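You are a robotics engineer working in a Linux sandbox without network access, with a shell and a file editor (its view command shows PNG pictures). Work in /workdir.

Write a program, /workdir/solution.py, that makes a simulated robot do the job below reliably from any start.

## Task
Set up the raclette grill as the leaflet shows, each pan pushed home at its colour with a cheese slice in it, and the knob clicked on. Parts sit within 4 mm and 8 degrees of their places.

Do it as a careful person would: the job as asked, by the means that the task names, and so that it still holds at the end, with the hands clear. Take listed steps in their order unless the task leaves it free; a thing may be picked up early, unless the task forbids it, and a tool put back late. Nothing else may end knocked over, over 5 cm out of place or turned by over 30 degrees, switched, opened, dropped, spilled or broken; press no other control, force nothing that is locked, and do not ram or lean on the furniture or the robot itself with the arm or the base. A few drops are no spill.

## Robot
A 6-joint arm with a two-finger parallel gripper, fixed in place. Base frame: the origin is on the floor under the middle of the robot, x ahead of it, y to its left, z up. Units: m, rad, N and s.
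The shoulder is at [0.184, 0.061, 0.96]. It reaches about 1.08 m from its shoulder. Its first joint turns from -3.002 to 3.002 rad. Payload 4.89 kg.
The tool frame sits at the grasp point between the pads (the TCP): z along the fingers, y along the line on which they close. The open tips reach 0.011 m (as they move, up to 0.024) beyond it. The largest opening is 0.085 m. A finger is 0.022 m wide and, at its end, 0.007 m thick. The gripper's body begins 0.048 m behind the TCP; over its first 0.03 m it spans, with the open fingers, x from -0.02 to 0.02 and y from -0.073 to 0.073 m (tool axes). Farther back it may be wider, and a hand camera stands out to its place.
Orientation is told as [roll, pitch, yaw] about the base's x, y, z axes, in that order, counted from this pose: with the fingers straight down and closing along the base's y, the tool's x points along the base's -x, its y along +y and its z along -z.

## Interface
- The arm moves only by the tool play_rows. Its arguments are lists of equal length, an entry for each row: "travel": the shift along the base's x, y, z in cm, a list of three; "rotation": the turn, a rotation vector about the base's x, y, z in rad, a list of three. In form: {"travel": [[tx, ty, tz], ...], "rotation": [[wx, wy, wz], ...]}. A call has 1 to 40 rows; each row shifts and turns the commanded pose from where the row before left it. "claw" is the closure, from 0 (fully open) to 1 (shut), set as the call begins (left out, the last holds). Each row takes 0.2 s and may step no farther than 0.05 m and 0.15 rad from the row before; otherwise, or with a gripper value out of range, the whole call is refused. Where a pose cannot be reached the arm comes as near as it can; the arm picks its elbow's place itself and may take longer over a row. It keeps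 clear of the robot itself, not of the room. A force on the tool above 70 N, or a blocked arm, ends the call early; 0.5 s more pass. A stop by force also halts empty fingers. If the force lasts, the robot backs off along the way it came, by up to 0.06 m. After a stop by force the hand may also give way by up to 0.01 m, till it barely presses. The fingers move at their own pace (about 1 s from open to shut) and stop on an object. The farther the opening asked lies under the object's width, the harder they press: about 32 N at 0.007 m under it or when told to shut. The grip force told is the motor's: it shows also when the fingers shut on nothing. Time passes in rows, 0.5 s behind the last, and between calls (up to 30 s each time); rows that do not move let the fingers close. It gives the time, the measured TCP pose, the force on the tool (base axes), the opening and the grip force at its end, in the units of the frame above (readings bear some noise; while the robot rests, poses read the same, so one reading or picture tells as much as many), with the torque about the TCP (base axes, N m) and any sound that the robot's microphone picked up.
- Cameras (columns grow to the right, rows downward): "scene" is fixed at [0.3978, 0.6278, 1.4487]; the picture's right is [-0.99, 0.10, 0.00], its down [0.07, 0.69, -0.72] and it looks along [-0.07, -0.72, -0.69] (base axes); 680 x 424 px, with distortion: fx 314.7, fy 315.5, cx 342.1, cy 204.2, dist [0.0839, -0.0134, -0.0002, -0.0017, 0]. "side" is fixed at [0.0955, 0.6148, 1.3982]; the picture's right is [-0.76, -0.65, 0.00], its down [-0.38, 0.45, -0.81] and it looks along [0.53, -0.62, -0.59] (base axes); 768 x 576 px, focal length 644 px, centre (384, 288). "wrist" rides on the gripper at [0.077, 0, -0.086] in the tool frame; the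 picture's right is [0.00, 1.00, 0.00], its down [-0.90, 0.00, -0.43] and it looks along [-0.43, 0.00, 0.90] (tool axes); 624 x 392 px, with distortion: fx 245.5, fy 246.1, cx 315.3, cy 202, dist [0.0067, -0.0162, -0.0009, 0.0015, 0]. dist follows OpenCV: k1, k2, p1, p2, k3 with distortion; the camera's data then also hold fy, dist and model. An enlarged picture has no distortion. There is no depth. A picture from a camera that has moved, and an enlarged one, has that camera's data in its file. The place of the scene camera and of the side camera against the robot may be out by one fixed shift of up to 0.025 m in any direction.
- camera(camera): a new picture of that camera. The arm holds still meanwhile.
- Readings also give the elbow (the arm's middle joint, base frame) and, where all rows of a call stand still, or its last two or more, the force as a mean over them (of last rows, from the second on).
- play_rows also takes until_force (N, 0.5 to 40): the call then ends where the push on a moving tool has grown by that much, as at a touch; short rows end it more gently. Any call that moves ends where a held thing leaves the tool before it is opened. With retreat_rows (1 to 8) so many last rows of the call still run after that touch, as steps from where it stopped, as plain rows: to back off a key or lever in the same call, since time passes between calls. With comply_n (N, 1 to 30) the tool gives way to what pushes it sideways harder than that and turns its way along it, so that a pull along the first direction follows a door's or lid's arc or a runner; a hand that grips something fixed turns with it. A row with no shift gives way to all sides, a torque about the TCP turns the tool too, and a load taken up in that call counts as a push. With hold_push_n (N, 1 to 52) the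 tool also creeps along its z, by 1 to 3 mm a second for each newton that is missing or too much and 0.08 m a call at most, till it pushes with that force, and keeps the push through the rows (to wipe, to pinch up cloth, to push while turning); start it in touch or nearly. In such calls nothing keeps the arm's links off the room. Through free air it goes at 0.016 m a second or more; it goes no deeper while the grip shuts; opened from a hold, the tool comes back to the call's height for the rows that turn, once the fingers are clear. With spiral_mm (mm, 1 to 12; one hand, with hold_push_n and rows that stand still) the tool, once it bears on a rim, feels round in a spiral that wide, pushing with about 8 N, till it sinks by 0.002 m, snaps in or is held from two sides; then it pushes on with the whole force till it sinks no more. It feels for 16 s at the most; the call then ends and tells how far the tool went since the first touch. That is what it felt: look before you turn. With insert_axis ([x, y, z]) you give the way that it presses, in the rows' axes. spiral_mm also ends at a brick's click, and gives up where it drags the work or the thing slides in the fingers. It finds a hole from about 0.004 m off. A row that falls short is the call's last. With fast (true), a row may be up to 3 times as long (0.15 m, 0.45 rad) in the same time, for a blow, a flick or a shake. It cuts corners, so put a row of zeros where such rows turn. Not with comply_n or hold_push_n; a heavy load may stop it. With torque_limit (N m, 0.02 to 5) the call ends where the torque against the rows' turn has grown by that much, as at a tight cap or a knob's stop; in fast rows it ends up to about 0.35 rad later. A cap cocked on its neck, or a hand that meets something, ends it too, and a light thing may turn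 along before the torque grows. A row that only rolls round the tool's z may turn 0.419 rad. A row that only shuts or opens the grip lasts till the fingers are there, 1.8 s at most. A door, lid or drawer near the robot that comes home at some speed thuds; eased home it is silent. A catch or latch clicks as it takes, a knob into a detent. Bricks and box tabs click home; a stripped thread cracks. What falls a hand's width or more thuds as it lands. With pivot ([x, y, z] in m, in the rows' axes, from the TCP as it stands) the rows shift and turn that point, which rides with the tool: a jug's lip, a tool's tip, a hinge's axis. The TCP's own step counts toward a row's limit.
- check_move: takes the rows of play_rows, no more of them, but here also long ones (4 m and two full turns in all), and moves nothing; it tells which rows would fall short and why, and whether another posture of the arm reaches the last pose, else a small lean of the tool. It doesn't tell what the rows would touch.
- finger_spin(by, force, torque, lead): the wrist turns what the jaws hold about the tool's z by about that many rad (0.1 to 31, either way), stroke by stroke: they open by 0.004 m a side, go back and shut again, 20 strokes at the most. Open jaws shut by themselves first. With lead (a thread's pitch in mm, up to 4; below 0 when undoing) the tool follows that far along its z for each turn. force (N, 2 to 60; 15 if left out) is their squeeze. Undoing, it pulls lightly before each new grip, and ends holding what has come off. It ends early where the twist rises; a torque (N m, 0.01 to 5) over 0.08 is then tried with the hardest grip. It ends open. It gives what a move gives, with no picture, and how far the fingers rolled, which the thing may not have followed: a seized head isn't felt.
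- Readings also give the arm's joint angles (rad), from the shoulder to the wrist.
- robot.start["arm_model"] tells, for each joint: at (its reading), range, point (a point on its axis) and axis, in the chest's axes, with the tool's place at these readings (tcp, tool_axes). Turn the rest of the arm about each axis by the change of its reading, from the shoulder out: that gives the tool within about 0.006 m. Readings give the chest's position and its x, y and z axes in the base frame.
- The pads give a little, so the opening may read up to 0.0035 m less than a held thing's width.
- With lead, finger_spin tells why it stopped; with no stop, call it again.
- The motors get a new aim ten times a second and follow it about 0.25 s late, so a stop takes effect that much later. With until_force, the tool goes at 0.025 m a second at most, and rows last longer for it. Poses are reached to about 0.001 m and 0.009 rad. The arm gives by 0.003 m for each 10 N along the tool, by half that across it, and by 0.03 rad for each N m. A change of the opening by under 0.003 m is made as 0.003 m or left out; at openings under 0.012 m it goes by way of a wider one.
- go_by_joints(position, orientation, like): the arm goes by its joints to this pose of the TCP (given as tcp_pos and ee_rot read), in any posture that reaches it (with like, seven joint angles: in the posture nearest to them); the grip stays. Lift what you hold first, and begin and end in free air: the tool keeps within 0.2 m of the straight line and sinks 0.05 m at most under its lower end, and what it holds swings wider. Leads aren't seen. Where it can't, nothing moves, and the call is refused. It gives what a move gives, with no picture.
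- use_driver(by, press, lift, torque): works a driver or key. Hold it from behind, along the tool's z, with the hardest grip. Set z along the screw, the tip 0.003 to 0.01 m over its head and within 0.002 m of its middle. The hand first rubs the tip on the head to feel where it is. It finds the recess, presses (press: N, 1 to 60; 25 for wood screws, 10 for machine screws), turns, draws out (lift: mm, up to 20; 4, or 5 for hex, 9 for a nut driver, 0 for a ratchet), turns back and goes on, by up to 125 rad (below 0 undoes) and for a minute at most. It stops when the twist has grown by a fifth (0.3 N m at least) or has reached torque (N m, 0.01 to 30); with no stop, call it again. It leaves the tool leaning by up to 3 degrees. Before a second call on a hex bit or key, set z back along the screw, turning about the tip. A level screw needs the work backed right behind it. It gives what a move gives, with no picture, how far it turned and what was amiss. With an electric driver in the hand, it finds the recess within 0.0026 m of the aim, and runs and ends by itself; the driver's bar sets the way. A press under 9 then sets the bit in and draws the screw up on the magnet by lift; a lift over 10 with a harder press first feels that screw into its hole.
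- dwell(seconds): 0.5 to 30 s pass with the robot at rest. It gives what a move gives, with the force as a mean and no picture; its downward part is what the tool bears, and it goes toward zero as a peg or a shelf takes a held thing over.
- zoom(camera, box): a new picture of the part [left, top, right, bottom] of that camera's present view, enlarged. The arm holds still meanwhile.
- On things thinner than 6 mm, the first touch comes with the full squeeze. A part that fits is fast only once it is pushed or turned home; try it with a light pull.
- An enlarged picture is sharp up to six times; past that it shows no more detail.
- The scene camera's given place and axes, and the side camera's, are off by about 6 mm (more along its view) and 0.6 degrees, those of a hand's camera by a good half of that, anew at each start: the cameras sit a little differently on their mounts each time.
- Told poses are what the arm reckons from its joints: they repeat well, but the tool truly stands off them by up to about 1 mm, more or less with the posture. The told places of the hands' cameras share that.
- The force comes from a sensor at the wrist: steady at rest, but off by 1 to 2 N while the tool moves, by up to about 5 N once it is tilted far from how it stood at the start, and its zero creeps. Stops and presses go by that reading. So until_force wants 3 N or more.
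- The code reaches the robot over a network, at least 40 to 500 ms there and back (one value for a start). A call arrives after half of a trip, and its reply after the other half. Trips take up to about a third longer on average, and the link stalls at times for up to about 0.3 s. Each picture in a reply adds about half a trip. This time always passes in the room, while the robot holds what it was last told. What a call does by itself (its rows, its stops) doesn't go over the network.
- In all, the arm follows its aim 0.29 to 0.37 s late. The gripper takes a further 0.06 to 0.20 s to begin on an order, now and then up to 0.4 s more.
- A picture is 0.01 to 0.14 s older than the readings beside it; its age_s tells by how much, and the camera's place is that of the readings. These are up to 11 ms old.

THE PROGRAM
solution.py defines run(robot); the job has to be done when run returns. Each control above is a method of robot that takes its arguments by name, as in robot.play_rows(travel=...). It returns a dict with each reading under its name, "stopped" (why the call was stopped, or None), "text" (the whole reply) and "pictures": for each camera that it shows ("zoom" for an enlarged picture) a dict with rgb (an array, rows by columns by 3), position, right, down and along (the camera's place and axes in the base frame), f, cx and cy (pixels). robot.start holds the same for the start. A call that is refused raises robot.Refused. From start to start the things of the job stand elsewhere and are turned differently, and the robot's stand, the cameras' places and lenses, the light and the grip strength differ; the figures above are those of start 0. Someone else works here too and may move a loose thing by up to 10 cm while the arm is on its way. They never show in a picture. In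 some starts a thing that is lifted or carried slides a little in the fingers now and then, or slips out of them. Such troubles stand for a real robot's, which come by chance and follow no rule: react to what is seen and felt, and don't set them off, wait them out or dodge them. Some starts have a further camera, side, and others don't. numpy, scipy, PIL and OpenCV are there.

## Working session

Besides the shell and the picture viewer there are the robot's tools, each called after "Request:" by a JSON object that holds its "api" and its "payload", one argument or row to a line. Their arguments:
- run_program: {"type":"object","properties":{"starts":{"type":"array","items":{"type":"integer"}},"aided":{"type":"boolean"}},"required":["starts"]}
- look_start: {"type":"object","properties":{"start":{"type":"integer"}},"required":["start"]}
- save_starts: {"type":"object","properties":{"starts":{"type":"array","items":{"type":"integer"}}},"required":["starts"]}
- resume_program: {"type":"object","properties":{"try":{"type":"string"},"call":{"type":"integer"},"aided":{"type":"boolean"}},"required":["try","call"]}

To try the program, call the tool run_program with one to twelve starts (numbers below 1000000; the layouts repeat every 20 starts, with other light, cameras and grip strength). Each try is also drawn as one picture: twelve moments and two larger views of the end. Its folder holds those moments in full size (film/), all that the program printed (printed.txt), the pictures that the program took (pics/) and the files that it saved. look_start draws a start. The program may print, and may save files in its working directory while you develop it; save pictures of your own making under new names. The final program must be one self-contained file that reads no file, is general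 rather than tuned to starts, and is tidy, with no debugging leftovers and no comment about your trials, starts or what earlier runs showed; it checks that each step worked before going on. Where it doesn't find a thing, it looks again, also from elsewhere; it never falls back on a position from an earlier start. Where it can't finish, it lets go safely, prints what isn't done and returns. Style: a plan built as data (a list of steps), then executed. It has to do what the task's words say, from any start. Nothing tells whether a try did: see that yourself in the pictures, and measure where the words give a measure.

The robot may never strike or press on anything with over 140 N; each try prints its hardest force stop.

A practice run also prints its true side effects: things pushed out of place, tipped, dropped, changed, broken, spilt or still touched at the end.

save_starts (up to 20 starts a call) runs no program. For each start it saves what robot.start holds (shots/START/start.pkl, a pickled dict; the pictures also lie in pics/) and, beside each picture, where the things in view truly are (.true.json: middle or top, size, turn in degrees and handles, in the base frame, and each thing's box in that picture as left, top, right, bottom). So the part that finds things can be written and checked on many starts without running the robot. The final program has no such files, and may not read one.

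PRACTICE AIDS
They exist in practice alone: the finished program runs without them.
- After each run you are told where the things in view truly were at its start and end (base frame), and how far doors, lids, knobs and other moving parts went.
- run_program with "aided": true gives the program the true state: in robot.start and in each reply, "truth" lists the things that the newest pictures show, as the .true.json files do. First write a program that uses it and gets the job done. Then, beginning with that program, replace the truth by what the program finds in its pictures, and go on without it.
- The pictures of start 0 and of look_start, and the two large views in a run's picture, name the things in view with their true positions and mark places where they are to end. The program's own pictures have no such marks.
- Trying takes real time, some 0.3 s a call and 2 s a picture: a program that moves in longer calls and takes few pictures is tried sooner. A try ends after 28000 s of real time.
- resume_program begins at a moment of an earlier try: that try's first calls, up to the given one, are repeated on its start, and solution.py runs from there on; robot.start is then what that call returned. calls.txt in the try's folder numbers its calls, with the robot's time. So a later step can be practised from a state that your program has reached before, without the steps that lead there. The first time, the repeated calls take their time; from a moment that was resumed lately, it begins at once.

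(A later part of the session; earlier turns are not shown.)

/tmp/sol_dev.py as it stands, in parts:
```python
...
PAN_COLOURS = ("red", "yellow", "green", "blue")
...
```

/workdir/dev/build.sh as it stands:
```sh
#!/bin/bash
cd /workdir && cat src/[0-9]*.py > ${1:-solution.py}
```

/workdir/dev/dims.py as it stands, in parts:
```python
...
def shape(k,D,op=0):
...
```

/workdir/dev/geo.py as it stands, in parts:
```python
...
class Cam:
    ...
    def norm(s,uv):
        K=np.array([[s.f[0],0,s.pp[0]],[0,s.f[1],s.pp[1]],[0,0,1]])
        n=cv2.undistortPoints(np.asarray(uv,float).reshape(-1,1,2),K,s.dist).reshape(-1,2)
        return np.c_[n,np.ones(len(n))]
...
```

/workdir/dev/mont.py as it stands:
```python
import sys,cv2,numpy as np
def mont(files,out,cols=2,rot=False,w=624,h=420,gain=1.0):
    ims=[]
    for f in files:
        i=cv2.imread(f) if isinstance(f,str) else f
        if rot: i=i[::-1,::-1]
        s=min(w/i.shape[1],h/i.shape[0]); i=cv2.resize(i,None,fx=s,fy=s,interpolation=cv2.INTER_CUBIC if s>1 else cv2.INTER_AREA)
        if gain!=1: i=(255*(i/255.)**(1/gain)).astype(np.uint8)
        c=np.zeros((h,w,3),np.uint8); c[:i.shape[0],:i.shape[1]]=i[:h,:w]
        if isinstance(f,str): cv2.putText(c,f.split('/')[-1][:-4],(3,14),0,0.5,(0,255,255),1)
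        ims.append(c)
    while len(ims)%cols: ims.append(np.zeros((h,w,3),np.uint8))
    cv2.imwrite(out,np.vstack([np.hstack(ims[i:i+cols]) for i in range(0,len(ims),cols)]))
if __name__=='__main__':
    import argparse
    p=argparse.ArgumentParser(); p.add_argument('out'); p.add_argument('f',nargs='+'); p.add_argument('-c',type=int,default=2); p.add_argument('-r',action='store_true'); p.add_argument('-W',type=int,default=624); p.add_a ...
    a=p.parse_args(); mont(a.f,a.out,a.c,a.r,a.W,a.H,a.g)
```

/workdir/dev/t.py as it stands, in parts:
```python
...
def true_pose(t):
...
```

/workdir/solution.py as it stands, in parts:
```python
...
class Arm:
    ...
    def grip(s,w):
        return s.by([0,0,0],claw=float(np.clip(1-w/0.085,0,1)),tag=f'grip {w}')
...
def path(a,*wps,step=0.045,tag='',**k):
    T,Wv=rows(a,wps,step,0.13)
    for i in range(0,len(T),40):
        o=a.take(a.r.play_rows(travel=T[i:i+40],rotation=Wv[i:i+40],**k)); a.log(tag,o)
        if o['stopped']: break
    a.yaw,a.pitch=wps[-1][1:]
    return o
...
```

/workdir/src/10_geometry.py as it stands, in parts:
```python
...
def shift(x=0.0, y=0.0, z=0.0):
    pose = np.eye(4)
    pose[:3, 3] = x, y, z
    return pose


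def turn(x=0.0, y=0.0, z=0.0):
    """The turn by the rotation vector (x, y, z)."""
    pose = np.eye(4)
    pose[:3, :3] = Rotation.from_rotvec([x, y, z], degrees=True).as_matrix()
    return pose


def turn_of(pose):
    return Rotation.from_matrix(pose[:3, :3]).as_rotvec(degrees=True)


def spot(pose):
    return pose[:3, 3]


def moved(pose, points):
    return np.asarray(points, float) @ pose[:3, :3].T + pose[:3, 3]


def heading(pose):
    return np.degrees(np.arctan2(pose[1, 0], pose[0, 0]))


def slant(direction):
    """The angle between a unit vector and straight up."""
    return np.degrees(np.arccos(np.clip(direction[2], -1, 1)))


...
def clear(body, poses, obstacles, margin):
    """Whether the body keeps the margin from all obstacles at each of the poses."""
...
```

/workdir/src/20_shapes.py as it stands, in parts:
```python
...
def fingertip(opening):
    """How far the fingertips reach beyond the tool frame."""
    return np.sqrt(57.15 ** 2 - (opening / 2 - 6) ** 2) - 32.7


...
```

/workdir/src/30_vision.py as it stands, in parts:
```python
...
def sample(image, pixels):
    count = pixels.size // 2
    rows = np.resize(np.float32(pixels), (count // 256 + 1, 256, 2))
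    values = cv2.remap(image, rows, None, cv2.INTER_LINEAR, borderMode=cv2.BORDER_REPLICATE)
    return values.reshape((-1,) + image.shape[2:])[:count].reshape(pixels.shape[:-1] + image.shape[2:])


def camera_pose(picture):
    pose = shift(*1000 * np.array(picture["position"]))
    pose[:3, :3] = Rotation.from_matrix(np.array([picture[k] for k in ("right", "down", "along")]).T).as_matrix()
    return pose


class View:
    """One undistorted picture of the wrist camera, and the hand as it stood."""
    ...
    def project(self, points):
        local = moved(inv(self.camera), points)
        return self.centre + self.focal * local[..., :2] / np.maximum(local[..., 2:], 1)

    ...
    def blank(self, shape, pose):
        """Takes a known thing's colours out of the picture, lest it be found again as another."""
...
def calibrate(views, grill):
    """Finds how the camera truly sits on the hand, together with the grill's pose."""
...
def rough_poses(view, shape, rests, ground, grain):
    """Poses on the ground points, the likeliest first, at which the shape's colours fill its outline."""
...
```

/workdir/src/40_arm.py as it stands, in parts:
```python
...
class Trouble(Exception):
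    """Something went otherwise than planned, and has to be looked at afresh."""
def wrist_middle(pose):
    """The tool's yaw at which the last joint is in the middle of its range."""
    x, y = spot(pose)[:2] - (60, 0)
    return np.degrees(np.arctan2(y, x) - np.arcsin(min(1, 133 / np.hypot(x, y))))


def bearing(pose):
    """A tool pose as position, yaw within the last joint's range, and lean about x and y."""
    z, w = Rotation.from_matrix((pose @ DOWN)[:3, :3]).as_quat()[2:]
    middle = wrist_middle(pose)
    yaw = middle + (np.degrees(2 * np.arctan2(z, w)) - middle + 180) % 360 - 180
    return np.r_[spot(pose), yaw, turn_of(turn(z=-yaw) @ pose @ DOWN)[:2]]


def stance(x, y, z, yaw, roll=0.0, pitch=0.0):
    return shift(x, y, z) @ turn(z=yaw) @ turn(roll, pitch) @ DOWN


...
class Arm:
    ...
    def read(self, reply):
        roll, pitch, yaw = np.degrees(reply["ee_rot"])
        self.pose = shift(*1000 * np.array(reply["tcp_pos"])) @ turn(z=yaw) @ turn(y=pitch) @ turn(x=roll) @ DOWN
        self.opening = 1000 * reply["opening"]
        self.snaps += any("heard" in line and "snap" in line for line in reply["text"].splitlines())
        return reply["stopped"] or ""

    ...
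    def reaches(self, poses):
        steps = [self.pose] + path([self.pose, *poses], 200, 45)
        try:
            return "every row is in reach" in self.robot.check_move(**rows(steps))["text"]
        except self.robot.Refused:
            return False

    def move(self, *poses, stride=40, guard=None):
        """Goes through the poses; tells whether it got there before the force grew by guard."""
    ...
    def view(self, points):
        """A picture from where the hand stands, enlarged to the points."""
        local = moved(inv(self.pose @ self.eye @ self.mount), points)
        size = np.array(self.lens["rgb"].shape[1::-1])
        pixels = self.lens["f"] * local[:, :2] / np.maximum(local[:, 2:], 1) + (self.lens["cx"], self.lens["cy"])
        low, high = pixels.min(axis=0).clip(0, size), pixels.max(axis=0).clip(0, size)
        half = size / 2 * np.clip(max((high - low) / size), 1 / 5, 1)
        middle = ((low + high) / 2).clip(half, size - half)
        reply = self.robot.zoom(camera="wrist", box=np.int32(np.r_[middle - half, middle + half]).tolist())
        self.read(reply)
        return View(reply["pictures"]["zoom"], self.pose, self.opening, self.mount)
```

```bash
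cd /workdir; cat > src/50_kinds.py <<'EOF'
# ---------------------------------------------------------------- how each kind of part is handled

SAME = np.eye(4)


def spun(pose, step, span=360):
    return [turn(z=angle) @ pose for angle in np.arange(0, span, step)]


@dataclass
class Grasp:
    """The fingertips' place in the part's frame, and the part's width between them."""
    tip: tuple
    spin: float
    lean: float
    width: float

    @property
    def tool(self):
        return stance(*self.tip, self.spin, 0, self.lean) @ shift(z=-fingertip(self.width))


@dataclass
class Leg:
    """A guarded stretch of the way in. A touch within slack of its end counts as getting there."""
    end: np.ndarray
    stride: float
    guard: float = 4
    slack: float = 1


@dataclass
class Kind:
    shape: list
    rests: list                # poses on level ground as it is laid out
    fallen: list               # and further ones after a fall
    twins: list                # turns that leave it looking the same
    grasps: list               # the best first
    endings: list              # poses against its seat at which it may be let go
    way_in: list               # from where it is lined up to that ending
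    least_support: float
    lift: float = 30
    squeeze: float = 85        # how far under its width the fingers are told to shut
    holder: tuple = ()
    grain: float = 3


def pan_kind(colour):
    return Kind(pan(colour), spun(SAME, 10), [], [SAME],
                [Grasp((0, y, 5), 90, lean, 16) for y in (-53, -35) for lean in (15, 0, -15, 25)], [SAME],
                [Leg(shift(0, -96, 8), 0), Leg(shift(0, -4, 8), 5), Leg(shift(0, -4, 0), 1.5, 3, 3),
                 Leg(shift(0, 0.7, 0), 1, 4, 3)], least_support=0.55)


def plate_kind(shape):
    return Kind(shape, spun(SAME, 10), [], [SAME],
                [Grasp((0, 45, 11), spin, lean, 12) for lean in (0, 15, -15) for spin in (0, 180)], [SAME],
                [Leg(shift(z=25), 0), Leg(shift(z=7), 5), Leg(shift(z=-0.7), 1, 4, 2.2)], least_support=0.45, grain=6)


SLICE_KIND = Kind(
    SLICE, spun(shift(0, 4, 25) @ turn(x=90), 15, 180), spun(SAME, 15, 90),
    spun(SAME, 90) + spun(shift(z=8) @ turn(y=180), 90),
    [Grasp((0, 11, 4), 90, -60, 50), Grasp((0, 11, 4), -90, 60, 50), Grasp((0, 11, 4.5), 90, -25, 50),
     Grasp((0, 11, 4.5), -90, 25, 50), Grasp((0, 11, 1.5), 90, 0, 50), Grasp((0, 11, 1.5), -90, 0, 50)],
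    spun(shift(0, -23.5, 3) @ turn(x=25) @ shift(0, 25, 0), 90),
    [Leg(shift(z=35), 0), Leg(shift(z=4), 5), Leg(SAME, 1.5, 3, 3)], least_support=0.5, squeeze=2.5, holder=SLICE_HOLDER)
KNOB_KIND = Kind(
    KNOB, [SAME], spun(shift(0, 10, 14) @ turn(x=90), 20), spun(SAME, 90),
    [Grasp((0, 0, 9), spin, 0, 27.5) for spin in (0, 45)], spun(SAME, 90),
    [Leg(shift(z=25), 0), Leg(shift(z=11), 5), Leg(shift(z=5), 1.5, 6, 2), Leg(shift(z=-8), 2, 28, 20)], least_support=0.33)
SCRAPER_KIND = Kind(
    SCRAPER, spun(SAME, 45, 180), spun(shift(0, 56, 3.6) @ turn(x=90), 6), spun(SAME, 180),
    [Grasp((0, 0, 92), 0, 0, 7)] + [Grasp((0, -1.5, 92), 90, lean, 12) for lean in (-45, 45)],
    spun(SAME, 180) + spun(shift(z=22), 180),
    [Leg(shift(z=55), 0), Leg(shift(z=3), 3), Leg(shift(z=-0.7), 1, 4, 3)], least_support=0.3, lift=55,
    holder=SCRAPER_HOLDER)


class Part:
    """A thing whose pose is kept against what bears it: the hand, the grill, a pan, or else the room."""

    def __init__(self, name, kind):
        self.name, self.kind, self.base, self.local, self.doubtful = name, kind, None, None, True

    @property
    def pose(self):
        return self.local if self.base is None else self.base.pose @ self.local

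    @property
    def middle(self):
        points = np.vstack([solid.points for solid in self.kind.shape])
        return moved(self.pose, (points.min(axis=0) + points.max(axis=0)) / 2)

    def set(self, pose, base=None):
        self.base, self.local = base, pose if base is None else inv(base.pose) @ pose

    def rides(self, base):
        return self.base is base or isinstance(self.base, Part) and self.base.rides(base)

    def surround(self, margin):
        points = np.vstack([moved(self.pose, solid.points) for solid in self.kind.shape])
        return np.vstack([points + margin * step for step in np.r_[np.eye(3), -np.eye(3)]])


EOF
cat > src/60_scene.py <<'EOF'
# ---------------------------------------------------------------- the table and what lies on it

TABLE_HEIGHT = 740  # roughly; the grill's pose gives it exactly
LEVEL = (8, 8, 0.7, 0.05, 0.05, 20)
TILTED = (8, 8, 8, 20, 20, 20)
IN_HAND = (2, 0.3, 3, 0.7, 3, 0.7)


def grid(middle, radius, grain):
    steps = np.arange(-radius, radius, grain)
    return np.stack(np.meshgrid(steps, steps, [0.0]), axis=-1).reshape(-1, 3) + middle


def apart(shape, a, b):
    """The farthest that a corner of the shape at one pose lies from those at the other."""
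    corners = np.vstack([solid.points[::4] for solid in shape[:2]])
    every = np.vstack([solid.points for solid in shape[:2]])
    return norm(moved(a, corners)[:, None] - moved(b, every), axis=2).min(axis=1).max()


def distinct(shape, poses, gap, count):
    kept = []
    for pose in poses:
        if len(kept) < count and all(apart(shape, pose, other) > gap for other in kept):
            kept.append(pose)
    return kept


def raised(pose, height):
    return shift(z=max(0, height - pose[2, 3])) @ pose


class Scene:
    def __init__(self, arm):
        self.arm = arm
        self.grill = Part("grill", Kind(GRILL, [turn(z=a) for a in range(-130, -49, 5)], [], [SAME], [], [], [], 0.4))
        self.parts, self.trays, self.fixtures, self.room = [], [], [], []

    def known(self):
        return [part for part in [self.grill, *self.parts] if part.local is not None]

    def load(self):
        return [part for part in self.known() if part.rides(self.arm)]

    def screens(self, part):
        others = [(other.kind.shape, other.pose) for other in self.known() if other is not part]
        return others + self.fixtures

    def obstacles(self, without=()):
        things = [(part.kind.shape, part.pose) for part in self.known() if part not in without]
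        things += [(TRAY[1:] + TRAY_RIMS, tray) for tray in self.trays] + self.fixtures + self.room
        return [solid.at(pose) for shape, pose in things for solid in shape if solid.colour != "line"]

    def ground(self, points):
        """The points that are over the table, set on the table, a tray or the grill."""
        points = points.copy()
        points[:, 2] = self.grill.pose[2, 3]
        for pose, half, height in [(tray, (160, 118), 6) for tray in self.trays] + [(self.grill.pose, (172, 56), 79)]:
            points[(abs(moved(inv(pose), points)[:, :2]) < half).all(axis=1), 2] += height
        return points[(abs(moved(inv(self.grill.pose), points)[:, :2]) < (600, 230)).all(axis=1)]

    # ---- getting about

    def route(self, target, detour=()):
        """The lowest way to the target that is clear of everything and within reach."""
        start, load = self.arm.pose, self.load()
        body = self.arm.body() + [solid.at(inv(start) @ part.pose) for part in load for solid in part.kind.shape
                                  if solid.colour != "line"]
        obstacles = self.obstacles(load)
        if obstacles and not clear(body, [target], obstacles, 2) or abs(bearing(target)[3] - wrist_middle(target)) > 165:
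            return None
        refusals = 0
        for height in min(start[2, 3], target[2, 3]) + np.arange(0, 330, 15):
            for between in [(), detour][:1 + bool(detour)]:
                way = [raised(pose, height) for pose in (start, *between, target)]
                if not obstacles or clear(body, path(way, 15, 8), obstacles, 6) and clear(
                        body, path([way[-1], target], 15, 8), obstacles, 2):
                    if self.arm.reaches(way + [target]):
                        return way + [target]
                    refusals += 1
                    if refusals > 2 or not self.arm.reaches([target]):
                        return None
        return None

    def travel(self, target, detour=()):
        way = self.route(target, detour)
        if way is None:
            raise Trouble("no clear way there")
        self.arm.move(*way, stride=25 if self.load() else 40)

    def look(self, points, distance, swing, pitch=-12):
        """Points the hand at the points, its camera swung aside from the robot's side, and takes a picture."""
        middle = (points.min(axis=0) + points.max(axis=0)) / 2
        yaw = np.degrees(np.arctan2(middle[1], middle[0]))
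        for more, share, lean in itertools.product((0, 60), (1, 0.5), (pitch, 0, 15, -35)):
            way = self.route(stance(*middle, yaw + swing * share, 0, lean) @ shift(z=-distance - more))
            if way is not None:
                self.arm.move(*way, stride=25 if self.load() else 40)
                return self.arm.view(points)
        raise Trouble("no place to look from")

    # ---- finding things

    def survey(self):
        """Finds the grill and the trays, and calibrates the camera on the grill."""
        for x, y, yaw in ((560, 50, 0), (480, 200, 25), (480, -100, -25), (650, 50, 0)):
            self.arm.move(stance(x, y, TABLE_HEIGHT + 400, yaw, 0, 12))
            table = grid((x, y, TABLE_HEIGHT), 600, 8)
            table = table[abs(table[:, 0] - x) < 250]
            overview = self.arm.view(table)
            found = self.candidates(overview, self.grill, table, 8, 4)
            if found and found[0][0] > 0.3:
                self.grill.set(found[0][1])
                self.room = [(ROOM, self.grill.pose)]
                views = [self.look(self.grill.surround(15), 150, swing, 0) for swing in (0, 55, -55)]
                self.arm.mount, pose = calibrate(views, self.grill.pose)
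                self.grill.set(pose)
                if self.refit(self.grill, views, LEVEL):
                    break
        else:
            raise Trouble("the grill is not to be seen")
        self.room, overview.mount = [(ROOM, self.grill.pose)], self.arm.mount
        tray = Part("tray", Kind(TRAY, [turn(z=a) for a in range(-25, 26, 5)], [], [SAME], [], [], [], 0.4))
        for side in (-1, 1):
            beside = table[side * moved(inv(pose), table)[:, 0] > 250] + (0, 0, pose[2, 3] - TABLE_HEIGHT)
            found = self.candidates(overview, tray, beside, 8, 3)
            self.trays += [pose for support, pose in found[:1] if support > tray.kind.least_support]
        return views

    def take_stock(self):
        """Looks at both sides of the grill and notes where each part lies."""
        sights = []
        for side in (-1, 1):
            middle = moved(self.grill.pose, (side * 335, 0, 6))
            middle = next((spot(tray) for tray in self.trays if norm(spot(tray) - middle) < 150), middle)
            area = middle + np.array(list(itertools.product((-150, 150), (-110, 110), (0, 60))))
            sights.append((self.look(area, 200, -side * 40), middle))
        for part in self.parts:
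            found = []
            for view, middle in sights:
                ground = self.ground(grid(middle, 165, part.kind.grain))
                found += self.candidates(view, part, ground[abs(ground[:, 1] - middle[1]) < 125], part.kind.grain, 5)
            support, pose = max(found, key=lambda item: item[0], default=(0, None))
            if support > 0.8 * part.kind.least_support:
                part.set(pose)
                part.doubtful = False
                self.fixtures += [(part.kind.holder, pose)] * bool(part.kind.holder)
                for view, _ in sights:
                    view.blank(part.kind.shape, pose)

    def candidates(self, view, part, ground, grain, count, fallen=False):
        """Where the picture may show the part: (support, pose), the best first."""
        kind = part.kind
        rough = rough_poses(view, kind.shape, kind.rests + kind.fallen * fallen, ground, grain)
        fits = [fit([view], kind.shape, pose, LEVEL, screens=self.screens(part), reaches=(2 * grain, 1.5 * grain) + REACHES)
                for pose in distinct(kind.shape, rough, 5 * grain, count)]
        return sorted([(support, pose) for pose, support in fits], key=lambda item: -item[0])

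    def refit(self, part, views, spread, frame=None, share=1.0):
        """Corrects the part's pose if the pictures bear it out, and tells whether they do."""
        frame = shift(*part.middle) if frame is None else frame
        pose, support = fit(views, part.kind.shape, part.pose, spread, frame, self.screens(part))
        if support > share * part.kind.least_support:
            part.set(pose, part.base)
        return support > share * part.kind.least_support

    def study(self, part):
        """Looks closely from two sides at where the part should be, and tells whether it is there."""
        views = [self.look(part.surround(25), 110, swing) for swing in (-45, 45)]
        if part.base is not None:
            self.refit(part.base, views, (1.5, 1.5, 0.3, 0.05, 0.05, 0.5), share=0.5)
        pose, support = fit(views, part.kind.shape, part.pose, (3, 3, 2, 2, 2, 5), shift(*part.middle), self.screens(part))
        if support > part.kind.least_support:
            part.set(pose, part.base)
            return True
        return False

    def locate(self, part):
        if not self.load():
            self.arm.grip(85)
        if part.local is None or not self.study(part):
            raise Trouble(f"the {part.name} is not to be seen")
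        part.doubtful = False


EOF
cat > src/70_job.py <<'EOF'
# ---------------------------------------------------------------- the job

@dataclass(eq=False)
class Step:
    """Bring the part to its seat on the base."""
    words: str
    part: Part
    base: Part
    seat: np.ndarray
    done: bool = False
    tries: int = 0

    @property
    def goal(self):
        return self.base.pose @ self.seat

    def holds(self):
        errors = [inv(self.goal) @ self.part.pose @ twin for twin in self.part.kind.twins]
        return any(norm(spot(error)) < 3 and norm(turn_of(error)) < 6 for error in errors)


def lane_colours(views, grill):
    """The colours of the tabs before the lanes, from the slot end on."""
    def likeness(colour, x):
        tab = moved(grill, [(x + dx, y, z) for dx in (-12, 0, 12) for y, z in ((-56, 13), (-53, 20))])
        return sum(sample(view.map(colour), view.project(tab)).sum() for view in views)

    return max(itertools.permutations(PAN_COLOURS), key=lambda order: sum(map(likeness, order, LANES)))


def make_plan(scene, colours):
    grill = scene.grill
    pans = [Part(f"{colour} pan", pan_kind(colour)) for colour in colours]
    ribbed, pancake = Part("ribbed plate", plate_kind(RIBBED)), Part("pancake plate", plate_kind(PANCAKE))
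    slices = [Part("cheese slice", SLICE_KIND) for _ in pans]
    scrapers = [Part("scraper", SCRAPER_KIND) for _ in SLOTS]
    knob = Part("knob", KNOB_KIND)
    scene.parts = [*pans, pancake, ribbed, *slices, *scrapers, knob]
    scene.take_stock()
    for row in (slices, scrapers):
        row.sort(key=lambda part: np.inf if part.local is None else part.pose[0, 3])
    plan = []
    for part, cheese, x in reversed(list(zip(pans, slices, LANES))):
        plan += [Step(f"lay a slice in the {part.name}", cheese, part, shift(0, BOWL, 2.5)),
                 Step(f"push the {part.name} home", part, grill, shift(x, -36, 20))]
    plan += [Step("set the ribbed plate on", ribbed, grill, shift(-69, 0, 74)),
             Step("set the pancake plate on", pancake, grill, shift(69, 0, 74)),
             Step("click the knob on", knob, grill, shift(*SHAFT, 79))]
    return plan + [Step(f"stand scraper {n} in its slot", part, grill, shift(*slot, 40) @ turn(z=90))
                   for n, (part, slot) in enumerate(zip(scrapers, SLOTS), 1)]


class Worker:
    def __init__(self, scene):
        self.scene, self.arm = scene, scene.arm

    def choose(self, step):
        """The best way to grip the part that is clear and in reach both where it lies and at its seat."""
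        part, kind = step.part, step.part.kind
        riders = [other for other in self.scene.known() if other is part or other.rides(part)]
        here, there = self.scene.obstacles(), self.scene.obstacles(riders)
        options = []
        for (rank, grasp), twin, ending in itertools.product(enumerate(kind.grasps), kind.twins, kind.endings):
            pick, put = part.pose @ twin @ grasp.tool, step.goal @ ending @ grasp.tool
            leans = [slant(-tool[:3, 2]) for tool in (pick, put)]
            twists = [abs(bearing(tool)[3] - wrist_middle(tool)) for tool in (pick, put)]
            if max(leans) < 52 and max(twists) < 160:
                swing = abs(bearing(pick)[3] - bearing(put)[3])
                options.append((20 * rank + sum(leans) + 2 * ending[2, 3] + (swing + sum(twists)) / 20,
                                grasp, twin, ending, pick, put))
        for _, grasp, twin, ending, pick, put in sorted(options, key=lambda option: option[0]):
            entry = step.goal @ kind.way_in[0].end @ ending @ grasp.tool
            for spare in (16, 7):
                body = self.arm.body(grasp.width + spare)
                if clear(body, [shift(z=z) @ pick for z in (0, 15, 30, 50)], here, 0.2):
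                    if clear(self.arm.body(grasp.width + 6), [put], there, 0.2) and self.arm.reaches(
                            [shift(z=HOVER) @ pick, pick, shift(z=HOVER) @ pick, entry, put]):
                        return grasp, twin, ending, spare
                    break
        raise Trouble(f"no way to grip the {part.name}")

    def fetch(self, step):
        arm, scene, part, kind = self.arm, self.scene, step.part, step.part.kind
        if arm.opening < 80:
            arm.grip(85)
        for _ in range(3):
            grasp, twin, ending, spare = self.choose(step)
            expected = part.pose
            scene.travel(shift(z=HOVER) @ part.pose @ twin @ grasp.tool)
            if not scene.refit(part, [arm.view(part.surround(12))], (5, 5, 0.3, 0.05, 0.05, 15)):
                raise Trouble(f"the {part.name} is not where it was")
            if apart(kind.shape, expected, part.pose) < 3:
                break
        part.set(part.pose @ twin, part.base)
        pick = part.pose @ grasp.tool
        arm.grip(grasp.width + spare)
        arm.move(shift(z=35) @ pick)
        if not arm.move(shift(z=4) @ pick, stride=5, guard=4) or not arm.move(pick, stride=2, guard=4) and norm(
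                spot(arm.pose) - spot(pick)) > 2.5:
            raise Trouble(f"the fingers met something beside the {part.name}")
        arm.grip(grasp.width - kind.squeeze)
        if abs(arm.opening - grasp.width + 1) > 3:
            raise Trouble(f"the fingers missed the {part.name}")
        self.origin = part.pose
        off = inv(arm.pose) @ part.pose @ grasp.tool
        part.set(arm.pose @ shift(*spot(off) * (1, 0, 1)) @ turn(y=turn_of(off)[1]) @ inv(grasp.tool), arm)
        if not arm.move(shift(z=kind.lift) @ arm.pose, stride=5, guard=12):
            raise Trouble(f"the {part.name} is stuck")
        return grasp, ending

    def put(self, step, grasp, ending):
        arm, scene, part = self.arm, self.scene, step.part
        entry, *legs = part.kind.way_in

        def tool(leg, nudge=SAME):
            return step.goal @ nudge @ leg.end @ ending @ inv(part.local)

        for nudge in NUDGES:
            beside = moved(inv(scene.grill.pose), part.middle)[0]
            detour = [step.goal @ shift(np.sign(beside) * 240 - step.seat[0, 3]) @ entry.end @ inv(part.local)]
            scene.travel(tool(entry), detour * (step.base is scene.grill and abs(beside) > 200))
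            around = moved(step.goal, list(itertools.product((-70, 70), (-70, 70), (0, 40))))
            if not scene.refit(step.base, [arm.view(around if step.base is scene.grill else step.base.surround(10))],
                               (3, 3, 0.3, 0.05, 0.05, 2), share=0.7):
                raise Trouble(f"the {step.base.name} is not where it was")
            if not scene.refit(part, [arm.view(part.surround(8))], IN_HAND, arm.pose @ shift(z=12), share=0.7):
                raise Trouble(f"the {part.name} is not in the fingers")
            arm.move(tool(entry, nudge), stride=10)
            for leg in legs:
                target = tool(leg, nudge)
                if not arm.move(target, stride=leg.stride, guard=leg.guard) and norm(
                        spot(arm.pose) - spot(target)) > leg.slack:
                    break
            else:
                part.set(step.goal, step.base)
                self.release(grasp.width)
                return
            arm.move(tool(entry), stride=10)
        raise Trouble(f"the {part.name} does not go in")

    def release(self, width):
        self.arm.grip(width + 12)
        self.arm.move(shift(z=35) @ self.arm.pose, stride=10)

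    def perform(self, step):
        if step.part.doubtful:
            self.scene.locate(step.part)
        step.done = step.holds()
        if not step.done:
            step.part.doubtful = True
            self.put(step, *self.fetch(step))


HOVER = 70
NUDGES = [shift(x, y) for x, y in ((0, 0), (0, 0), (1, 0), (-1, 0), (0, 1), (0, -1))]


def run(robot):
    scene = Scene(Arm(robot))
    plan = make_plan(scene, lane_colours(scene.survey(), scene.grill.pose))
    worker = Worker(scene)
    for step in plan:
        while not step.done and step.tries < 2:
            step.tries += 1
            try:
                worker.perform(step)
            except Trouble as trouble:
                print(f"{step.words}: {trouble}")
                step.part.set(step.part.pose)
                worker.release(worker.arm.opening)
                break
    for step in plan:
        if not step.done:
            print(f"Not done: {step.words}")
EOF
cat > dev/hooks.py <<'EOF'


# ======== development hooks (not part of the final program)
import pickle as _pk, time as _tm, traceback as _tb, sys as _sys
np.set_printoptions(precision=2, suppress=True, linewidth=200)
_D = dict(n=0, truth=None, t=0, fits=[], events=[])
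def _true(t):
    n = t['name']; c = 1000*np.array(t['centre']); return n, c, t['yaw'], t['tilt']
_read = Arm.read
def _r(self, reply):
    if reply.get('truth'): _D['truth'] = reply['truth']
    _D['t'] = reply['time']; _D['F'] = reply['wrist_force']; s = _read(self, reply)
    for l in reply['text'].splitlines():
        if 'heard' in l or 'out of reach' in l: print('      !', l[:150])
    if s and 'changed by as much' not in s: print('      ! stopped', s[:90])
    return s
Arm.read = _r
_view = Arm.view
def _v(self, points):
    _D['truth'] = None; v = _view(self, points); _D['n'] += 1; v.n = _D['n']; v.truth = _D['truth']
    _pk.dump(dict(rgb=cv2.imencode('.png', np.uint8(_D['rgb']))[1], told=v.told, tool=v.tool, opening=v.opening, mount=v.mount, f=v.focal, c=v.centre, truth=v.truth), open(f'v{v.n:03d}.pk', 'wb'))
    return v
Arm.view = _v
_vi = View.__init__
def _vinit(self, picture, *a): _D['rgb'] = picture['rgb']; _vi(self, picture, *a)
View.__init__ = _vinit
_names = {id(GRILL): 'grill', id(RIBBED): 'ribbed', id(PANCAKE): 'pancake', id(SLICE): 'slice', id(KNOB): 'knob', id(SCRAPER): 'scraper', id(TRAY): 'tray'}
def _mid(shape, pose):
    p = np.vstack([s.points for s in shape]); lo, hi = p.min(0), p.max(0)
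    if shape is GRILL: lo[2] = 0
    return moved(pose, (lo+hi)/2)
_fit = fit
def fit(views, shape, pose, spread, frame=None, screens=(), reaches=REACHES):
    q, s = _fit(views, shape, pose, spread, frame, screens, reaches)
    caller = _sys._getframe(1); who = caller.f_code.co_name
    if who in ('refit', 'study'):
        if who == 'refit': who = caller.f_back.f_code.co_name
        name = _names.get(id(shape), shape[0].colour); c = _mid(shape, q); msg = ''
        T = [t for t in (views[-1].truth or []) if name in t['name']]
        if T:
            t = min(T, key=lambda t: norm(1000*np.array(t['centre'])-c)); msg = f"err {c-1000*np.array(t['centre'])} yaw {(heading(q)-t['yaw']+45)%90-45:.1f} tilt {slant(q[:3,2]):.1f}/{t['tilt']}"
        F = views[-1].tool if spread is IN_HAND else np.eye(4)
        print(f"    fit {who} {name} v{[v.n for v in views]} sup {s:.2f} d {(c-_mid(shape,pose))@F[:3,:3]} {turn_of(q@inv(pose))@F[:3,:3]} {msg}")
        _D['fits'].append(dict(who=who, name=name, v=[v.n for v in views], prior=pose, pose=q, sup=s, spread=spread, frame=frame, screens=[([(x.colour, x.points) for x in sh], p) for sh, p in screens if norm(spot(p)-c) < 250]))
    return q, s
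_move = Arm.move
def _m(self, *poses, **k):
    ok = _move(self, *poses, **k)
    if k.get('guard') and (not ok or k['stride'] <= 2): print(f"    move guard {k} ok={ok} short {spot(poses[-1])-spot(self.pose)} F {_D['F']} op {self.opening:.1f}")
    return ok
Arm.move = _m
_perform = Worker.perform
def _p(self, step):
    print(f"[{_D['t']:.0f}s] {step.words} try {step.tries}"); _perform(self, step)
    if step.done:
        e = min([inv(step.goal) @ step.part.pose @ t for t in step.part.kind.twins], key=lambda e: norm(turn_of(e))); print('    DONE', spot(e), turn_of(e))
Worker.perform = _p
_choose = Worker.choose
def _c(self, step):
    r = _choose(self, step); print('    choose', r[0], 'pick', bearing(step.part.pose@r[1]@r[0].tool).round(), 'put', bearing(step.goal@r[2]@r[0].tool).round(), r[3]); return r
Worker.choose = _c
_stock = Scene.take_stock
def _s(self):
    print('mount', spot(self.arm.mount), turn_of(self.arm.mount), 'grill', spot(self.grill.pose), heading(self.grill.pose), 'trays', [(spot(t).round(), round(heading(t))) for t in self.trays]); _stock(self)
    print('stock', [(p.name, None if p.local is None else (p.middle.round().tolist(), round(heading(p.pose)))) for p in self.parts])
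Scene.take_stock = _s
_run = run
def run(robot):
    try: _run(robot)
    except Exception: print(_tb.format_exc())
    _pk.dump(_D['fits'], open('fits.pk', 'wb')); print('end', _D['t'], 'cpu', _tm.process_time(), '\n'*3000)
EOF
cat > dev/devbuild.sh <<'EOF'
#!/bin/bash
cd /workdir && cat src/[0-9]*.py dev/hooks.py "$@" > solution.py && python -c "import solution"
EOF
chmod +x dev/devbuild.sh; dev/devbuild.sh
```

```text
(no output)
```

Request:
{"api": "run_program", "payload": {
  "starts": [0],
  "aided": true
}}

```text
start 0: the program ran to its end; ended at 4 s after 2 calls; force stops 0; side effects: none; picture: runs/013_start0/film.png
truly, at the start (base frame, m): raclette grill middle [0.597, -0.009, 0.784], turned -89.0 degrees; red raclette pan middle [0.479, 0.275, 0.755], turned 0.0 degrees; yellow raclette pan middle [0.558, 0.275, 0.755], turned 0.0 degrees; green raclette pan middle [0.637, 0.275, 0.755], turned 0.0 degrees; blue raclette pan middle [0.716, 0.275, 0.755], turned 0.0 degrees; raclette slice middle [0.493, 0.397, 0.771], turned -90.0 degrees; raclette slice middle [0.703, 0.397, 0.771], turned -90.0 degrees; raclette slice middle [0.563, 0.397, 0.771], turned -90.0 degrees; raclette slice middle [0.633, 0.397, 0.771], turned -90.0 degrees; ribbed plate middle [0.648, -0.3, 0.76], turned -90.0 degrees; pancake plate middle [0.511, -0.3, 0.76], turned -90.0 degrees; cheese scraper middle [0.662, -0.423, 0.802], turned -90.0 degrees; cheese scraper middle [0.606, -0.423, 0.802], turned -90.0 degrees; cheese scraper middle [0.55, -0.423, 0.802], turned -90.0 degrees; cheese scraper middle [0.494, -0.423, 0.802], turned -90.0 degrees; heat knob middle [0.723, -0.42, 0.756], turned -90.0 degrees
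truly, at the end (base frame, m): raclette grill middle [0.597, -0.009, 0.784], turned -89.0 degrees; red raclette pan middle [0.479, 0.275, 0.755], turned 0.0 degrees; yellow raclette pan middle [0.558, 0.275, 0.755], turned 0.0 degrees; green raclette pan middle [0.637, 0.275, 0.755], turned 0.0 degrees; blue raclette pan middle [0.716, 0.275, 0.755], turned 0.0 degrees; raclette slice middle [0.493, 0.397, 0.771], turned -90.0 degrees; raclette slice middle [0.703, 0.397, 0.771], turned -90.0 degrees; raclette slice middle [0.563, 0.397, 0.771], turned -90.0 degrees; raclette slice middle [0.633, 0.397, 0.771], turned -90.0 degrees; ribbed plate middle [0.648, -0.3, 0.76], turned -90.0 degrees; pancake plate middle [0.511, -0.3, 0.76], turned -90.0 degrees; cheese scraper middle [0.662, -0.423, 0.802], turned -90.0 degrees; cheese scraper middle [0.606, -0.423, 0.802], turned -90.0 degrees; cheese scraper middle [0.55, -0.423, 0.802], turned -90.0 degrees; cheese scraper middle [0.494, -0.423, 0.802], turned -90.0 degrees; heat knob middle [0.723, -0.42, 0.756], turned -90.0 degrees
```

```bash
cd /workdir; grep -v '^$' runs/013_start0/printed.txt | tail -12
```

```text
    overview = self.arm.view(table)
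  File "solution.py", line 1048, in _v
    _D['truth'] = None; v = _view(self, points); _D['n'] += 1; v.n = _D['n']; v.truth = _D['truth']
                            ~~~~~^^^^^^^^^^^^^^
  File "solution.py", line 561, in view
    self.read(reply)
    ~~~~~~~~~^^^^^^^
  File "solution.py", line 1040, in _r
    _D['t'] = reply['time']; _D['F'] = reply['wrist_force']; s = _read(self, reply)
              ~~~~~^^^^^^^^
KeyError: 'time'
end 3.6 cpu 1.621058119 
```

```bash
cd /workdir; python - <<'EOF'
s=open('src/40_arm.py').read()
s=s.replace('''        reply = self.robot.zoom(camera="wrist", box=np.int32(np.r_[middle - half, middle + half]).tolist())
        self.read(reply)
        return View(reply["pictures"]["zoom"], self.pose, self.opening, self.mount)''','''        box = np.int32(np.r_[middle - half, middle + half]).tolist()
        picture = self.robot.zoom(camera="wrist", box=box)["pictures"]["zoom"]
        self.pose = camera_pose(picture) @ inv(self.eye)
        return View(picture, self.pose, self.opening, self.mount)''')
open('src/40_arm.py','w').write(s)
s=open('dev/hooks.py').read()
s=s.replace('''def run(robot):
    try: _run(robot)''','''class _Spy:
    def __init__(s, r): s.__dict__['r'] = r
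    def __getattr__(s, k): return getattr(s.r, k)
    def zoom(s, **k):
        o = s.r.zoom(**k); _D['truth'] = o.get('truth'); return o
def run(robot):
    try: _run(_Spy(robot))''')
s=s.replace("_D['truth'] = None; v = _view(self, points);","p0 = self.pose; v = _view(self, points); dd = inv(p0)@self.pose\n    if norm(spot(dd)) > 0.3 or norm(turn_of(dd)) > 0.15: print('      ! drift', spot(dd), turn_of(dd))\n   ")
open('dev/hooks.py','w').write(s)
EOF
dev/devbuild.sh
```

```text
(no output)
```

Request:
{"api": "run_program", "payload": {
  "starts": [0],
  "aided": true
}}

```text
start 0: the program ran to its end; ended at 66 s after 33 calls; force stops 0; side effects: raclette pan2 is still touched; picture: runs/014_start0/film.png
truly, at the start (base frame, m): raclette grill middle [0.597, -0.009, 0.784], turned -89.0 degrees; red raclette pan middle [0.479, 0.275, 0.755], turned 0.0 degrees; yellow raclette pan middle [0.558, 0.275, 0.755], turned 0.0 degrees; green raclette pan middle [0.637, 0.275, 0.755], turned 0.0 degrees; blue raclette pan middle [0.716, 0.275, 0.755], turned 0.0 degrees; raclette slice middle [0.493, 0.397, 0.771], turned -90.0 degrees; raclette slice middle [0.703, 0.397, 0.771], turned -90.0 degrees; raclette slice middle [0.563, 0.397, 0.771], turned -90.0 degrees; raclette slice middle [0.633, 0.397, 0.771], turned -90.0 degrees; ribbed plate middle [0.648, -0.3, 0.76], turned -90.0 degrees; pancake plate middle [0.511, -0.3, 0.76], turned -90.0 degrees; cheese scraper middle [0.662, -0.423, 0.802], turned -90.0 degrees; cheese scraper middle [0.606, -0.423, 0.802], turned -90.0 degrees; cheese scraper middle [0.55, -0.423, 0.802], turned -90.0 degrees; cheese scraper middle [0.494, -0.423, 0.802], turned -90.0 degrees;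 heat knob middle [0.723, -0.42, 0.756], turned -90.0 degrees
truly, at the end (base frame, m): raclette grill middle [0.597, -0.009, 0.784], turned -89.0 degrees; red raclette pan middle [0.48, 0.275, 0.755], turned 0.0 degrees; yellow raclette pan middle [0.559, 0.275, 0.755], turned 0.0 degrees; green raclette pan middle [0.637, 0.275, 0.785], turned 0.0 degrees; blue raclette pan middle [0.717, 0.275, 0.755], turned 0.0 degrees; raclette slice middle [0.493, 0.397, 0.771], turned -90.0 degrees; raclette slice middle [0.703, 0.397, 0.771], turned -90.0 degrees; raclette slice middle [0.563, 0.397, 0.771], turned -90.0 degrees; raclette slice middle [0.633, 0.397, 0.771], turned -90.0 degrees; ribbed plate middle [0.648, -0.3, 0.76], turned -90.0 degrees; pancake plate middle [0.511, -0.3, 0.76], turned -90.0 degrees; cheese scraper middle [0.662, -0.423, 0.802], turned -90.0 degrees; cheese scraper middle [0.606, -0.423, 0.802], turned -90.0 degrees; cheese scraper middle [0.55, -0.423, 0.802], turned -90.0 degrees; cheese scraper middle [0.494, -0.423, 0.802], turned -90.0 degrees; heat knob middle [0.723, -0.42, 0.756], turned -90.0 degrees
```

```bash
cd /workdir; grep -v '^$' $(ls -d runs/* | tail -1)/printed.txt | cut -c1-190 | head -70
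```

```text
      ! drift [ 0.34 -0.05  0.01] [ 0.12 -0.01  0.02]
      ! drift [ 0.41  0.36 -0.04] [-0.03  0.09  0.05]
      ! drift [-0.26  0.1  -0.26] [-0.08 -0.14  0.06]
    fit survey grill v[2, 3, 4] sup 0.45 d [ 0.01 -0.01  0.  ] [0. 0. 0.] err [-1.11 -0.14  0.45] yaw 0.4 tilt 0.0/0
mount [1.01 1.25 1.45] [-0.42 -0.18  0.01] grill [595.89  -9.14 740.45] -88.55316196799309 trays [(array([597., 308., 740.]), 0), (array([ 599., -334.,  740.]), 0)]
      ! drift [0.27 0.9  0.19] [-0.09  0.05  0.04]
      ! drift [-0.1   0.1  -0.43] [-0.16 -0.09 -0.02]
stock [('red pan', ([479.0, 274.0, 755.0], 0)), ('yellow pan', ([558.0, 274.0, 755.0], 0)), ('green pan', ([638.0, 274.0, 755.0], 0)), ('blue pan', ([716.0, 275.0, 756.0], 0)), ('pancake pla
[28s] lay a slice in the blue pan try 1
lay a slice in the blue pan: no way to grip the cheese slice
[42s] push the blue pan home try 1
push the blue pan home: no way to grip the blue pan
[45s] lay a slice in the green pan try 1
lay a slice in the green pan: no way to grip the cheese slice
[48s] push the green pan home try 1
    choose Grasp(tip=(0, -53, 5), spin=90, lean=0, width=16) pick [637. 221. 776.  90.  -0.   0.] put [508. -46. 790.   1.   0.   0.] 16
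      ! drift [0.44 0.84 0.1 ] [-0.07  0.11  0.03]
    fit fetch green v[7] sup 0.89 d [-0.92 -0.22 -0.02] [-0.01 -0.    0.6 ] err [-0.35 -0.9   0.44] yaw 0.1 tilt 0.0/0
    move guard {'stride': 2, 'guard': 4} ok=True short [ 0.04 -0.4   0.36] F [-0.3, -0.1, 0.2] op 32.3
Traceback (most recent call last):
  File "solution.py", line 1105, in run
    try: _run(_Spy(robot))
         ~~~~^^^^^^^^^^^^^
  File "solution.py", line 1021, in run
    worker.perform(step)
    ~~~~~~~~~~~~~~^^^^^^
  File "solution.py", line 1085, in _p
    print(f"[{_D['t']:.0f}s] {step.words} try {step.tries}"); _perform(self, step)
                                                              ~~~~~~~~^^^^^^^^^^^^
  File "solution.py", line 1006, in perform
    self.put(step, *self.fetch(step))
    ~~~~~~~~^^^^^^^^^^^^^^^^^^^^^^^^^
  File "solution.py", line 976, in put
    scene.travel(tool(entry), detour * (step.base is scene.grill and abs(beside) > 200))
                              ~~~~~~~^~~~~~~~~~~~~~~~~~~~~~~~~~~~~~~~~~~~~~~~~~~~~~~~~~
TypeError: can't multiply sequence by non-int of type 'numpy.bool'
end 65.6 cpu 16.281520153 
```

```bash
cd /workdir; cat > dev/off.py <<'EOF'
from t import *
import json
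class Stub:
    class Refused(Exception): pass
    def __init__(s,st): s.start=st
    def check_move(s,**k): return {'text':'every row is in reach'}
def world(n):
    st=pickle.load(open(f'/workdir/shots/{n}/start.pkl','rb')); T={}
    for f in glob.glob(f'/workdir/shots/{n}/pics/*.true.json'):
        for t in json.load(open(f))['things']: T[(t['name'],tuple(t['centre']))]=t
    items=[true_pose(t) for t in T.values()]
    sc=Scene(Arm(Stub(st))); G=[p for k,_,p in items if k=='grill'][0]; sc.grill.set(G); sc.room=[(ROOM,G)]
    P={k:p for k,_,p in items}
    sc.trays=[shift(*((spot(P['red'])+spot(P['blue']))/2+[0,34,-6])),shift(*(np.mean([spot(p) for k,_,p in items if k=='scraper'],0)+[20,88,-6]))]
    def stock():
        left=list(items)
        for part in sc.parts:
            i=[j for j,(k,_,p) in enumerate(left) if k in part.name][0]; p=left.pop(i)[2]; part.set(p); part.doubtful=False
            if part.kind.holder: sc.fixtures.append((part.kind.holder,p))
    sc.take_stock=stock
    return sc,make_plan(sc,PAN_COLOURS)
def gaps(body,pose,obs):
    r=[(round(b.at(pose).gap(o),1),i,o.middle.round().tolist()) for i,b in enumerate(body) for o in obs]; return sorted(r)[:3]
if __name__=='__main__':
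    sc,plan=world(int(sys.argv[1])); w=Worker(sc)
    for step in plan:
        try:
            g,tw,e,sp=w.choose(step); print(step.words,g,bearing(step.part.pose@tw@g.tool).round(),bearing(step.goal@e@g.tool).round(),sp)
        except Trouble as t:
            print(step.words,t); k=step.part.kind; g=k.grasps[0]
            tw=min(k.twins,key=lambda tw:slant(-(step.part.pose@tw@g.tool)[:3,2])+abs(bearing(step.part.pose@tw@g.tool)[3])/10)
            print('  pick',bearing(step.part.pose@tw@g.tool).round(),gaps(sc.arm.body(g.width+16),step.part.pose@tw@g.tool,sc.obstacles()))
            for e in k.endings: print('  put',bearing(step.goal@e@g.tool).round(),gaps(sc.arm.body(g.width+6),step.goal@e@g.tool,sc.obstacles([step.part])))
        step.part.set(step.goal,step.base)
EOF
python dev/off.py 0 | cut -c1-200 | head -50
```

```text
lay a slice in the blue pan no way to grip the cheese slice
  pick [714. 397. 778.   0.  -0.  30.] [(np.float64(4.6), 5, [598.0, 428.0, 747.0]), (np.float64(8.0), 3, [703.0, 397.0, 771.0]), (np.float64(8.0), 5, [703.0, 397.0, 771.0])]
  put [716. 297. 772.  90.   0. -85.] [(np.float64(-36.4), 0, [879.0, -4.0, 900.0]), (np.float64(-19.3), 2, [767.0, -6.0, 720.0]), (np.float64(-14.0), 4, [879.0, -4.0, 900.0])]
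  put [730. 310. 772. 180.  -0. -85.] [(np.float64(-19.3), 2, [767.0, -6.0, 720.0]), (np.float64(0.1), 5, [716.0, 238.0, 758.0]), (np.float64(0.9), 4, [716.0, 310.0, 752.0])]
  put [716. 324. 772. -90.   0. -85.] [(np.float64(-19.3), 2, [767.0, -6.0, 720.0]), (np.float64(-11.3), 0, [598.0, 428.0, 747.0]), (np.float64(-7.4), 0, [703.0, 397.0, 752.0])]
  put [702. 310. 772.  -0.   0. -85.] [(np.float64(-19.3), 2, [767.0, -6.0, 720.0]), (np.float64(-14.1), 0, [558.0, 310.0, 752.0]), (np.float64(-10.2), 0, [637.0, 310.0, 752.0])]
push the blue pan home no way to grip the blue pan
  pick [716. 228. 775.  90.   0.  15.] [(np.float64(3.5), 3, [598.0, 309.0, 743.0]), (np.float64(3.5), 5, [598.0, 309.0, 743.0]), (np.float64(4.8), 3, [879.0, -4.0, 900.0])]
  put [ 516. -114.  789.    1.   -0.   15.] [(np.float64(0.1), 4, [600.0, -164.0, 782.0]), (np.float64(0.2), 4, [547.0, -10.0, 812.0]), (np.float64(0.2), 6, [547.0, -10.0, 812.0])]
lay a slice in the green pan no way to grip the cheese slice
  pick [644. 397. 778.   0.  -0.  30.] [(np.float64(4.6), 5, [598.0, 428.0, 747.0]), (np.float64(8.0), 3, [633.0, 397.0, 771.0]), (np.float64(8.0), 5, [633.0, 397.0, 771.0])]
  put [637. 297. 772.  90.   0. -85.] [(np.float64(-51.6), 0, [594.0, 146.0, 782.0]), (np.float64(-27.3), 0, [641.0, -8.0, 768.0]), (np.float64(-25.0), 0, [647.0, -8.0, 812.0])]
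  put [651. 310. 772. 180.   0. -85.] [(np.float64(-19.3), 2, [767.0, -6.0, 720.0]), (np.float64(-10.9), 0, [758.0, 309.0, 747.0]), (np.float64(-4.3), 0, [598.0, 309.0, 743.0])]
  put [637. 324. 772. -90.  -0. -85.] [(np.float64(-19.3), 2, [767.0, -6.0, 720.0]), (np.float64(-11.3), 0, [598.0, 428.0, 747.0]), (np.float64(-7.4), 0, [633.0, 397.0, 752.0])]
  put [623. 310. 772.  -0.   0. -85.] [(np.float64(-19.3), 2, [767.0, -6.0, 720.0]), (np.float64(-14.1), 0, [479.0, 310.0, 752.0]), (np.float64(-10.2), 0, [558.0, 310.0, 752.0])]
push the green pan home Grasp(tip=(0, -53, 5), spin=90, lean=0, width=16) [637. 222. 775.  90.   0.  -0.] [509. -45. 789.   1.  -0.  -0.] 16
lay a slice in the yellow pan no way to grip the cheese slice
  pick [574. 397. 778.   0.  -0.  30.] [(np.float64(4.6), 5, [598.0, 428.0, 747.0]), (np.float64(8.0), 3, [563.0, 397.0, 771.0]), (np.float64(8.0), 5, [563.0, 397.0, 771.0])]
  put [558. 297. 772.  90.   0. -85.] [(np.float64(-58.0), 0, [594.0, 146.0, 782.0]), (np.float64(-25.0), 0, [547.0, -10.0, 812.0]), (np.float64(-19.9), 0, [582.0, -9.0, 800.0])]
  put [572. 310. 772. 180.   0. -85.] [(np.float64(-19.3), 2, [767.0, -6.0, 720.0]), (np.float64(-4.3), 0, [598.0, 309.0, 743.0]), (np.float64(-4.0), 0, [758.0, 309.0, 747.0])]
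  put [558. 324. 772. -90.  -0. -85.] [(np.float64(-19.3), 2, [767.0, -6.0, 720.0]), (np.float64(-11.3), 0, [598.0, 428.0, 747.0]), (np.float64(-8.4), 4, [493.0, 397.0, 771.0])]
  put [544. 310. 772.   0.  -0. -85.] [(np.float64(-19.3), 2, [767.0, -6.0, 720.0]), (np.float64(-10.9), 0, [436.0, 309.0, 747.0]), (np.float64(-10.2), 0, [479.0, 310.0, 752.0])]
push the yellow pan home Grasp(tip=(0, -53, 5), spin=90, lean=0, width=16) [558. 222. 775.  90.   0.  -0.] [507.  24. 789.   1.  -0.  -0.] 16
lay a slice in the red pan no way to grip the cheese slice
  pick [504. 397. 778.   0.  -0.  30.] [(np.float64(4.6), 5, [598.0, 428.0, 747.0]), (np.float64(8.0), 3, [493.0, 397.0, 771.0]), (np.float64(8.0), 5, [493.0, 397.0, 771.0])]
  put [479. 297. 772.  90.   0. -85.] [(np.float64(-19.3), 2, [767.0, -6.0, 720.0]), (np.float64(-11.0), 0, [598.0, 190.0, 747.0]), (np.float64(-4.3), 0, [598.0, 309.0, 743.0])]
  put [493. 310. 772. 180.  -0. -85.] [(np.float64(-19.3), 2, [767.0, -6.0, 720.0]), (np.float64(-4.3), 0, [598.0, 309.0, 743.0]), (np.float64(-0.7), 4, [563.0, 397.0, 752.0])]
  put [479. 324. 772. -90.   0. -85.] [(np.float64(-19.3), 2, [767.0, -6.0, 720.0]), (np.float64(-11.3), 0, [598.0, 428.0, 747.0]), (np.float64(-7.4), 0, [493.0, 397.0, 752.0])]
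  put [465. 310. 772.   0.  -0. -85.] [(np.float64(-19.3), 2, [767.0, -6.0, 720.0]), (np.float64(0.1), 3, [479.0, 238.0, 758.0]), (np.float64(0.9), 4, [479.0, 310.0, 752.0])]
push the red pan home Grasp(tip=(0, -53, 5), spin=90, lean=0, width=16) [479. 222. 775.  90.   0.  -0.] [506.  93. 789.   1.  -0.  -0.] 16
set the ribbed plate on Grasp(tip=(0, 45, 11), spin=0, lean=0, width=12) [ 693. -300.  781.  -90.   -0.   -0.] [641.  61. 849. -89.  -0.  -0.] 16
set the pancake plate on Grasp(tip=(0, 45, 11), spin=0, lean=0, width=12) [ 556. -300.  781.  -90.    0.   -0.] [643. -77. 849. -89.  -0.  -0.] 16
click the knob on Grasp(tip=(0, 0, 9), spin=0, lean=0, width=27.5) [ 723. -420.  779.    0.    0.   -0.] [ 585. -164.  852.    1.   -0.   -0.] 16
stand scraper 1 in its slot Grasp(tip=(0, 0, 92), spin=0, lean=0, width=7) [ 494. -423.  862.  -90.    0.   -0.] [635. 147. 896.   1.  -0.  -0.] 16
stand scraper 2 in its slot Grasp(tip=(0, 0, 92), spin=0, lean=0, width=7) [ 550. -423.  862.  -90.    0.   -0.] [608. 146. 896.   1.  -0.  -0.] 16
stand scraper 3 in its slot Grasp(tip=(0, 0, 92), spin=0, lean=0, width=7) [ 606. -423.  862.  -90.    0.   -0.] [581. 146. 896.   1.  -0.  -0.] 16
stand scraper 4 in its slot Grasp(tip=(0, 0, 92), spin=0, lean=0, width=7) [ 662. -423.  862.  -90.   -0.   -0.] [554. 145. 896.   1.   0.  -0.] 16
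```

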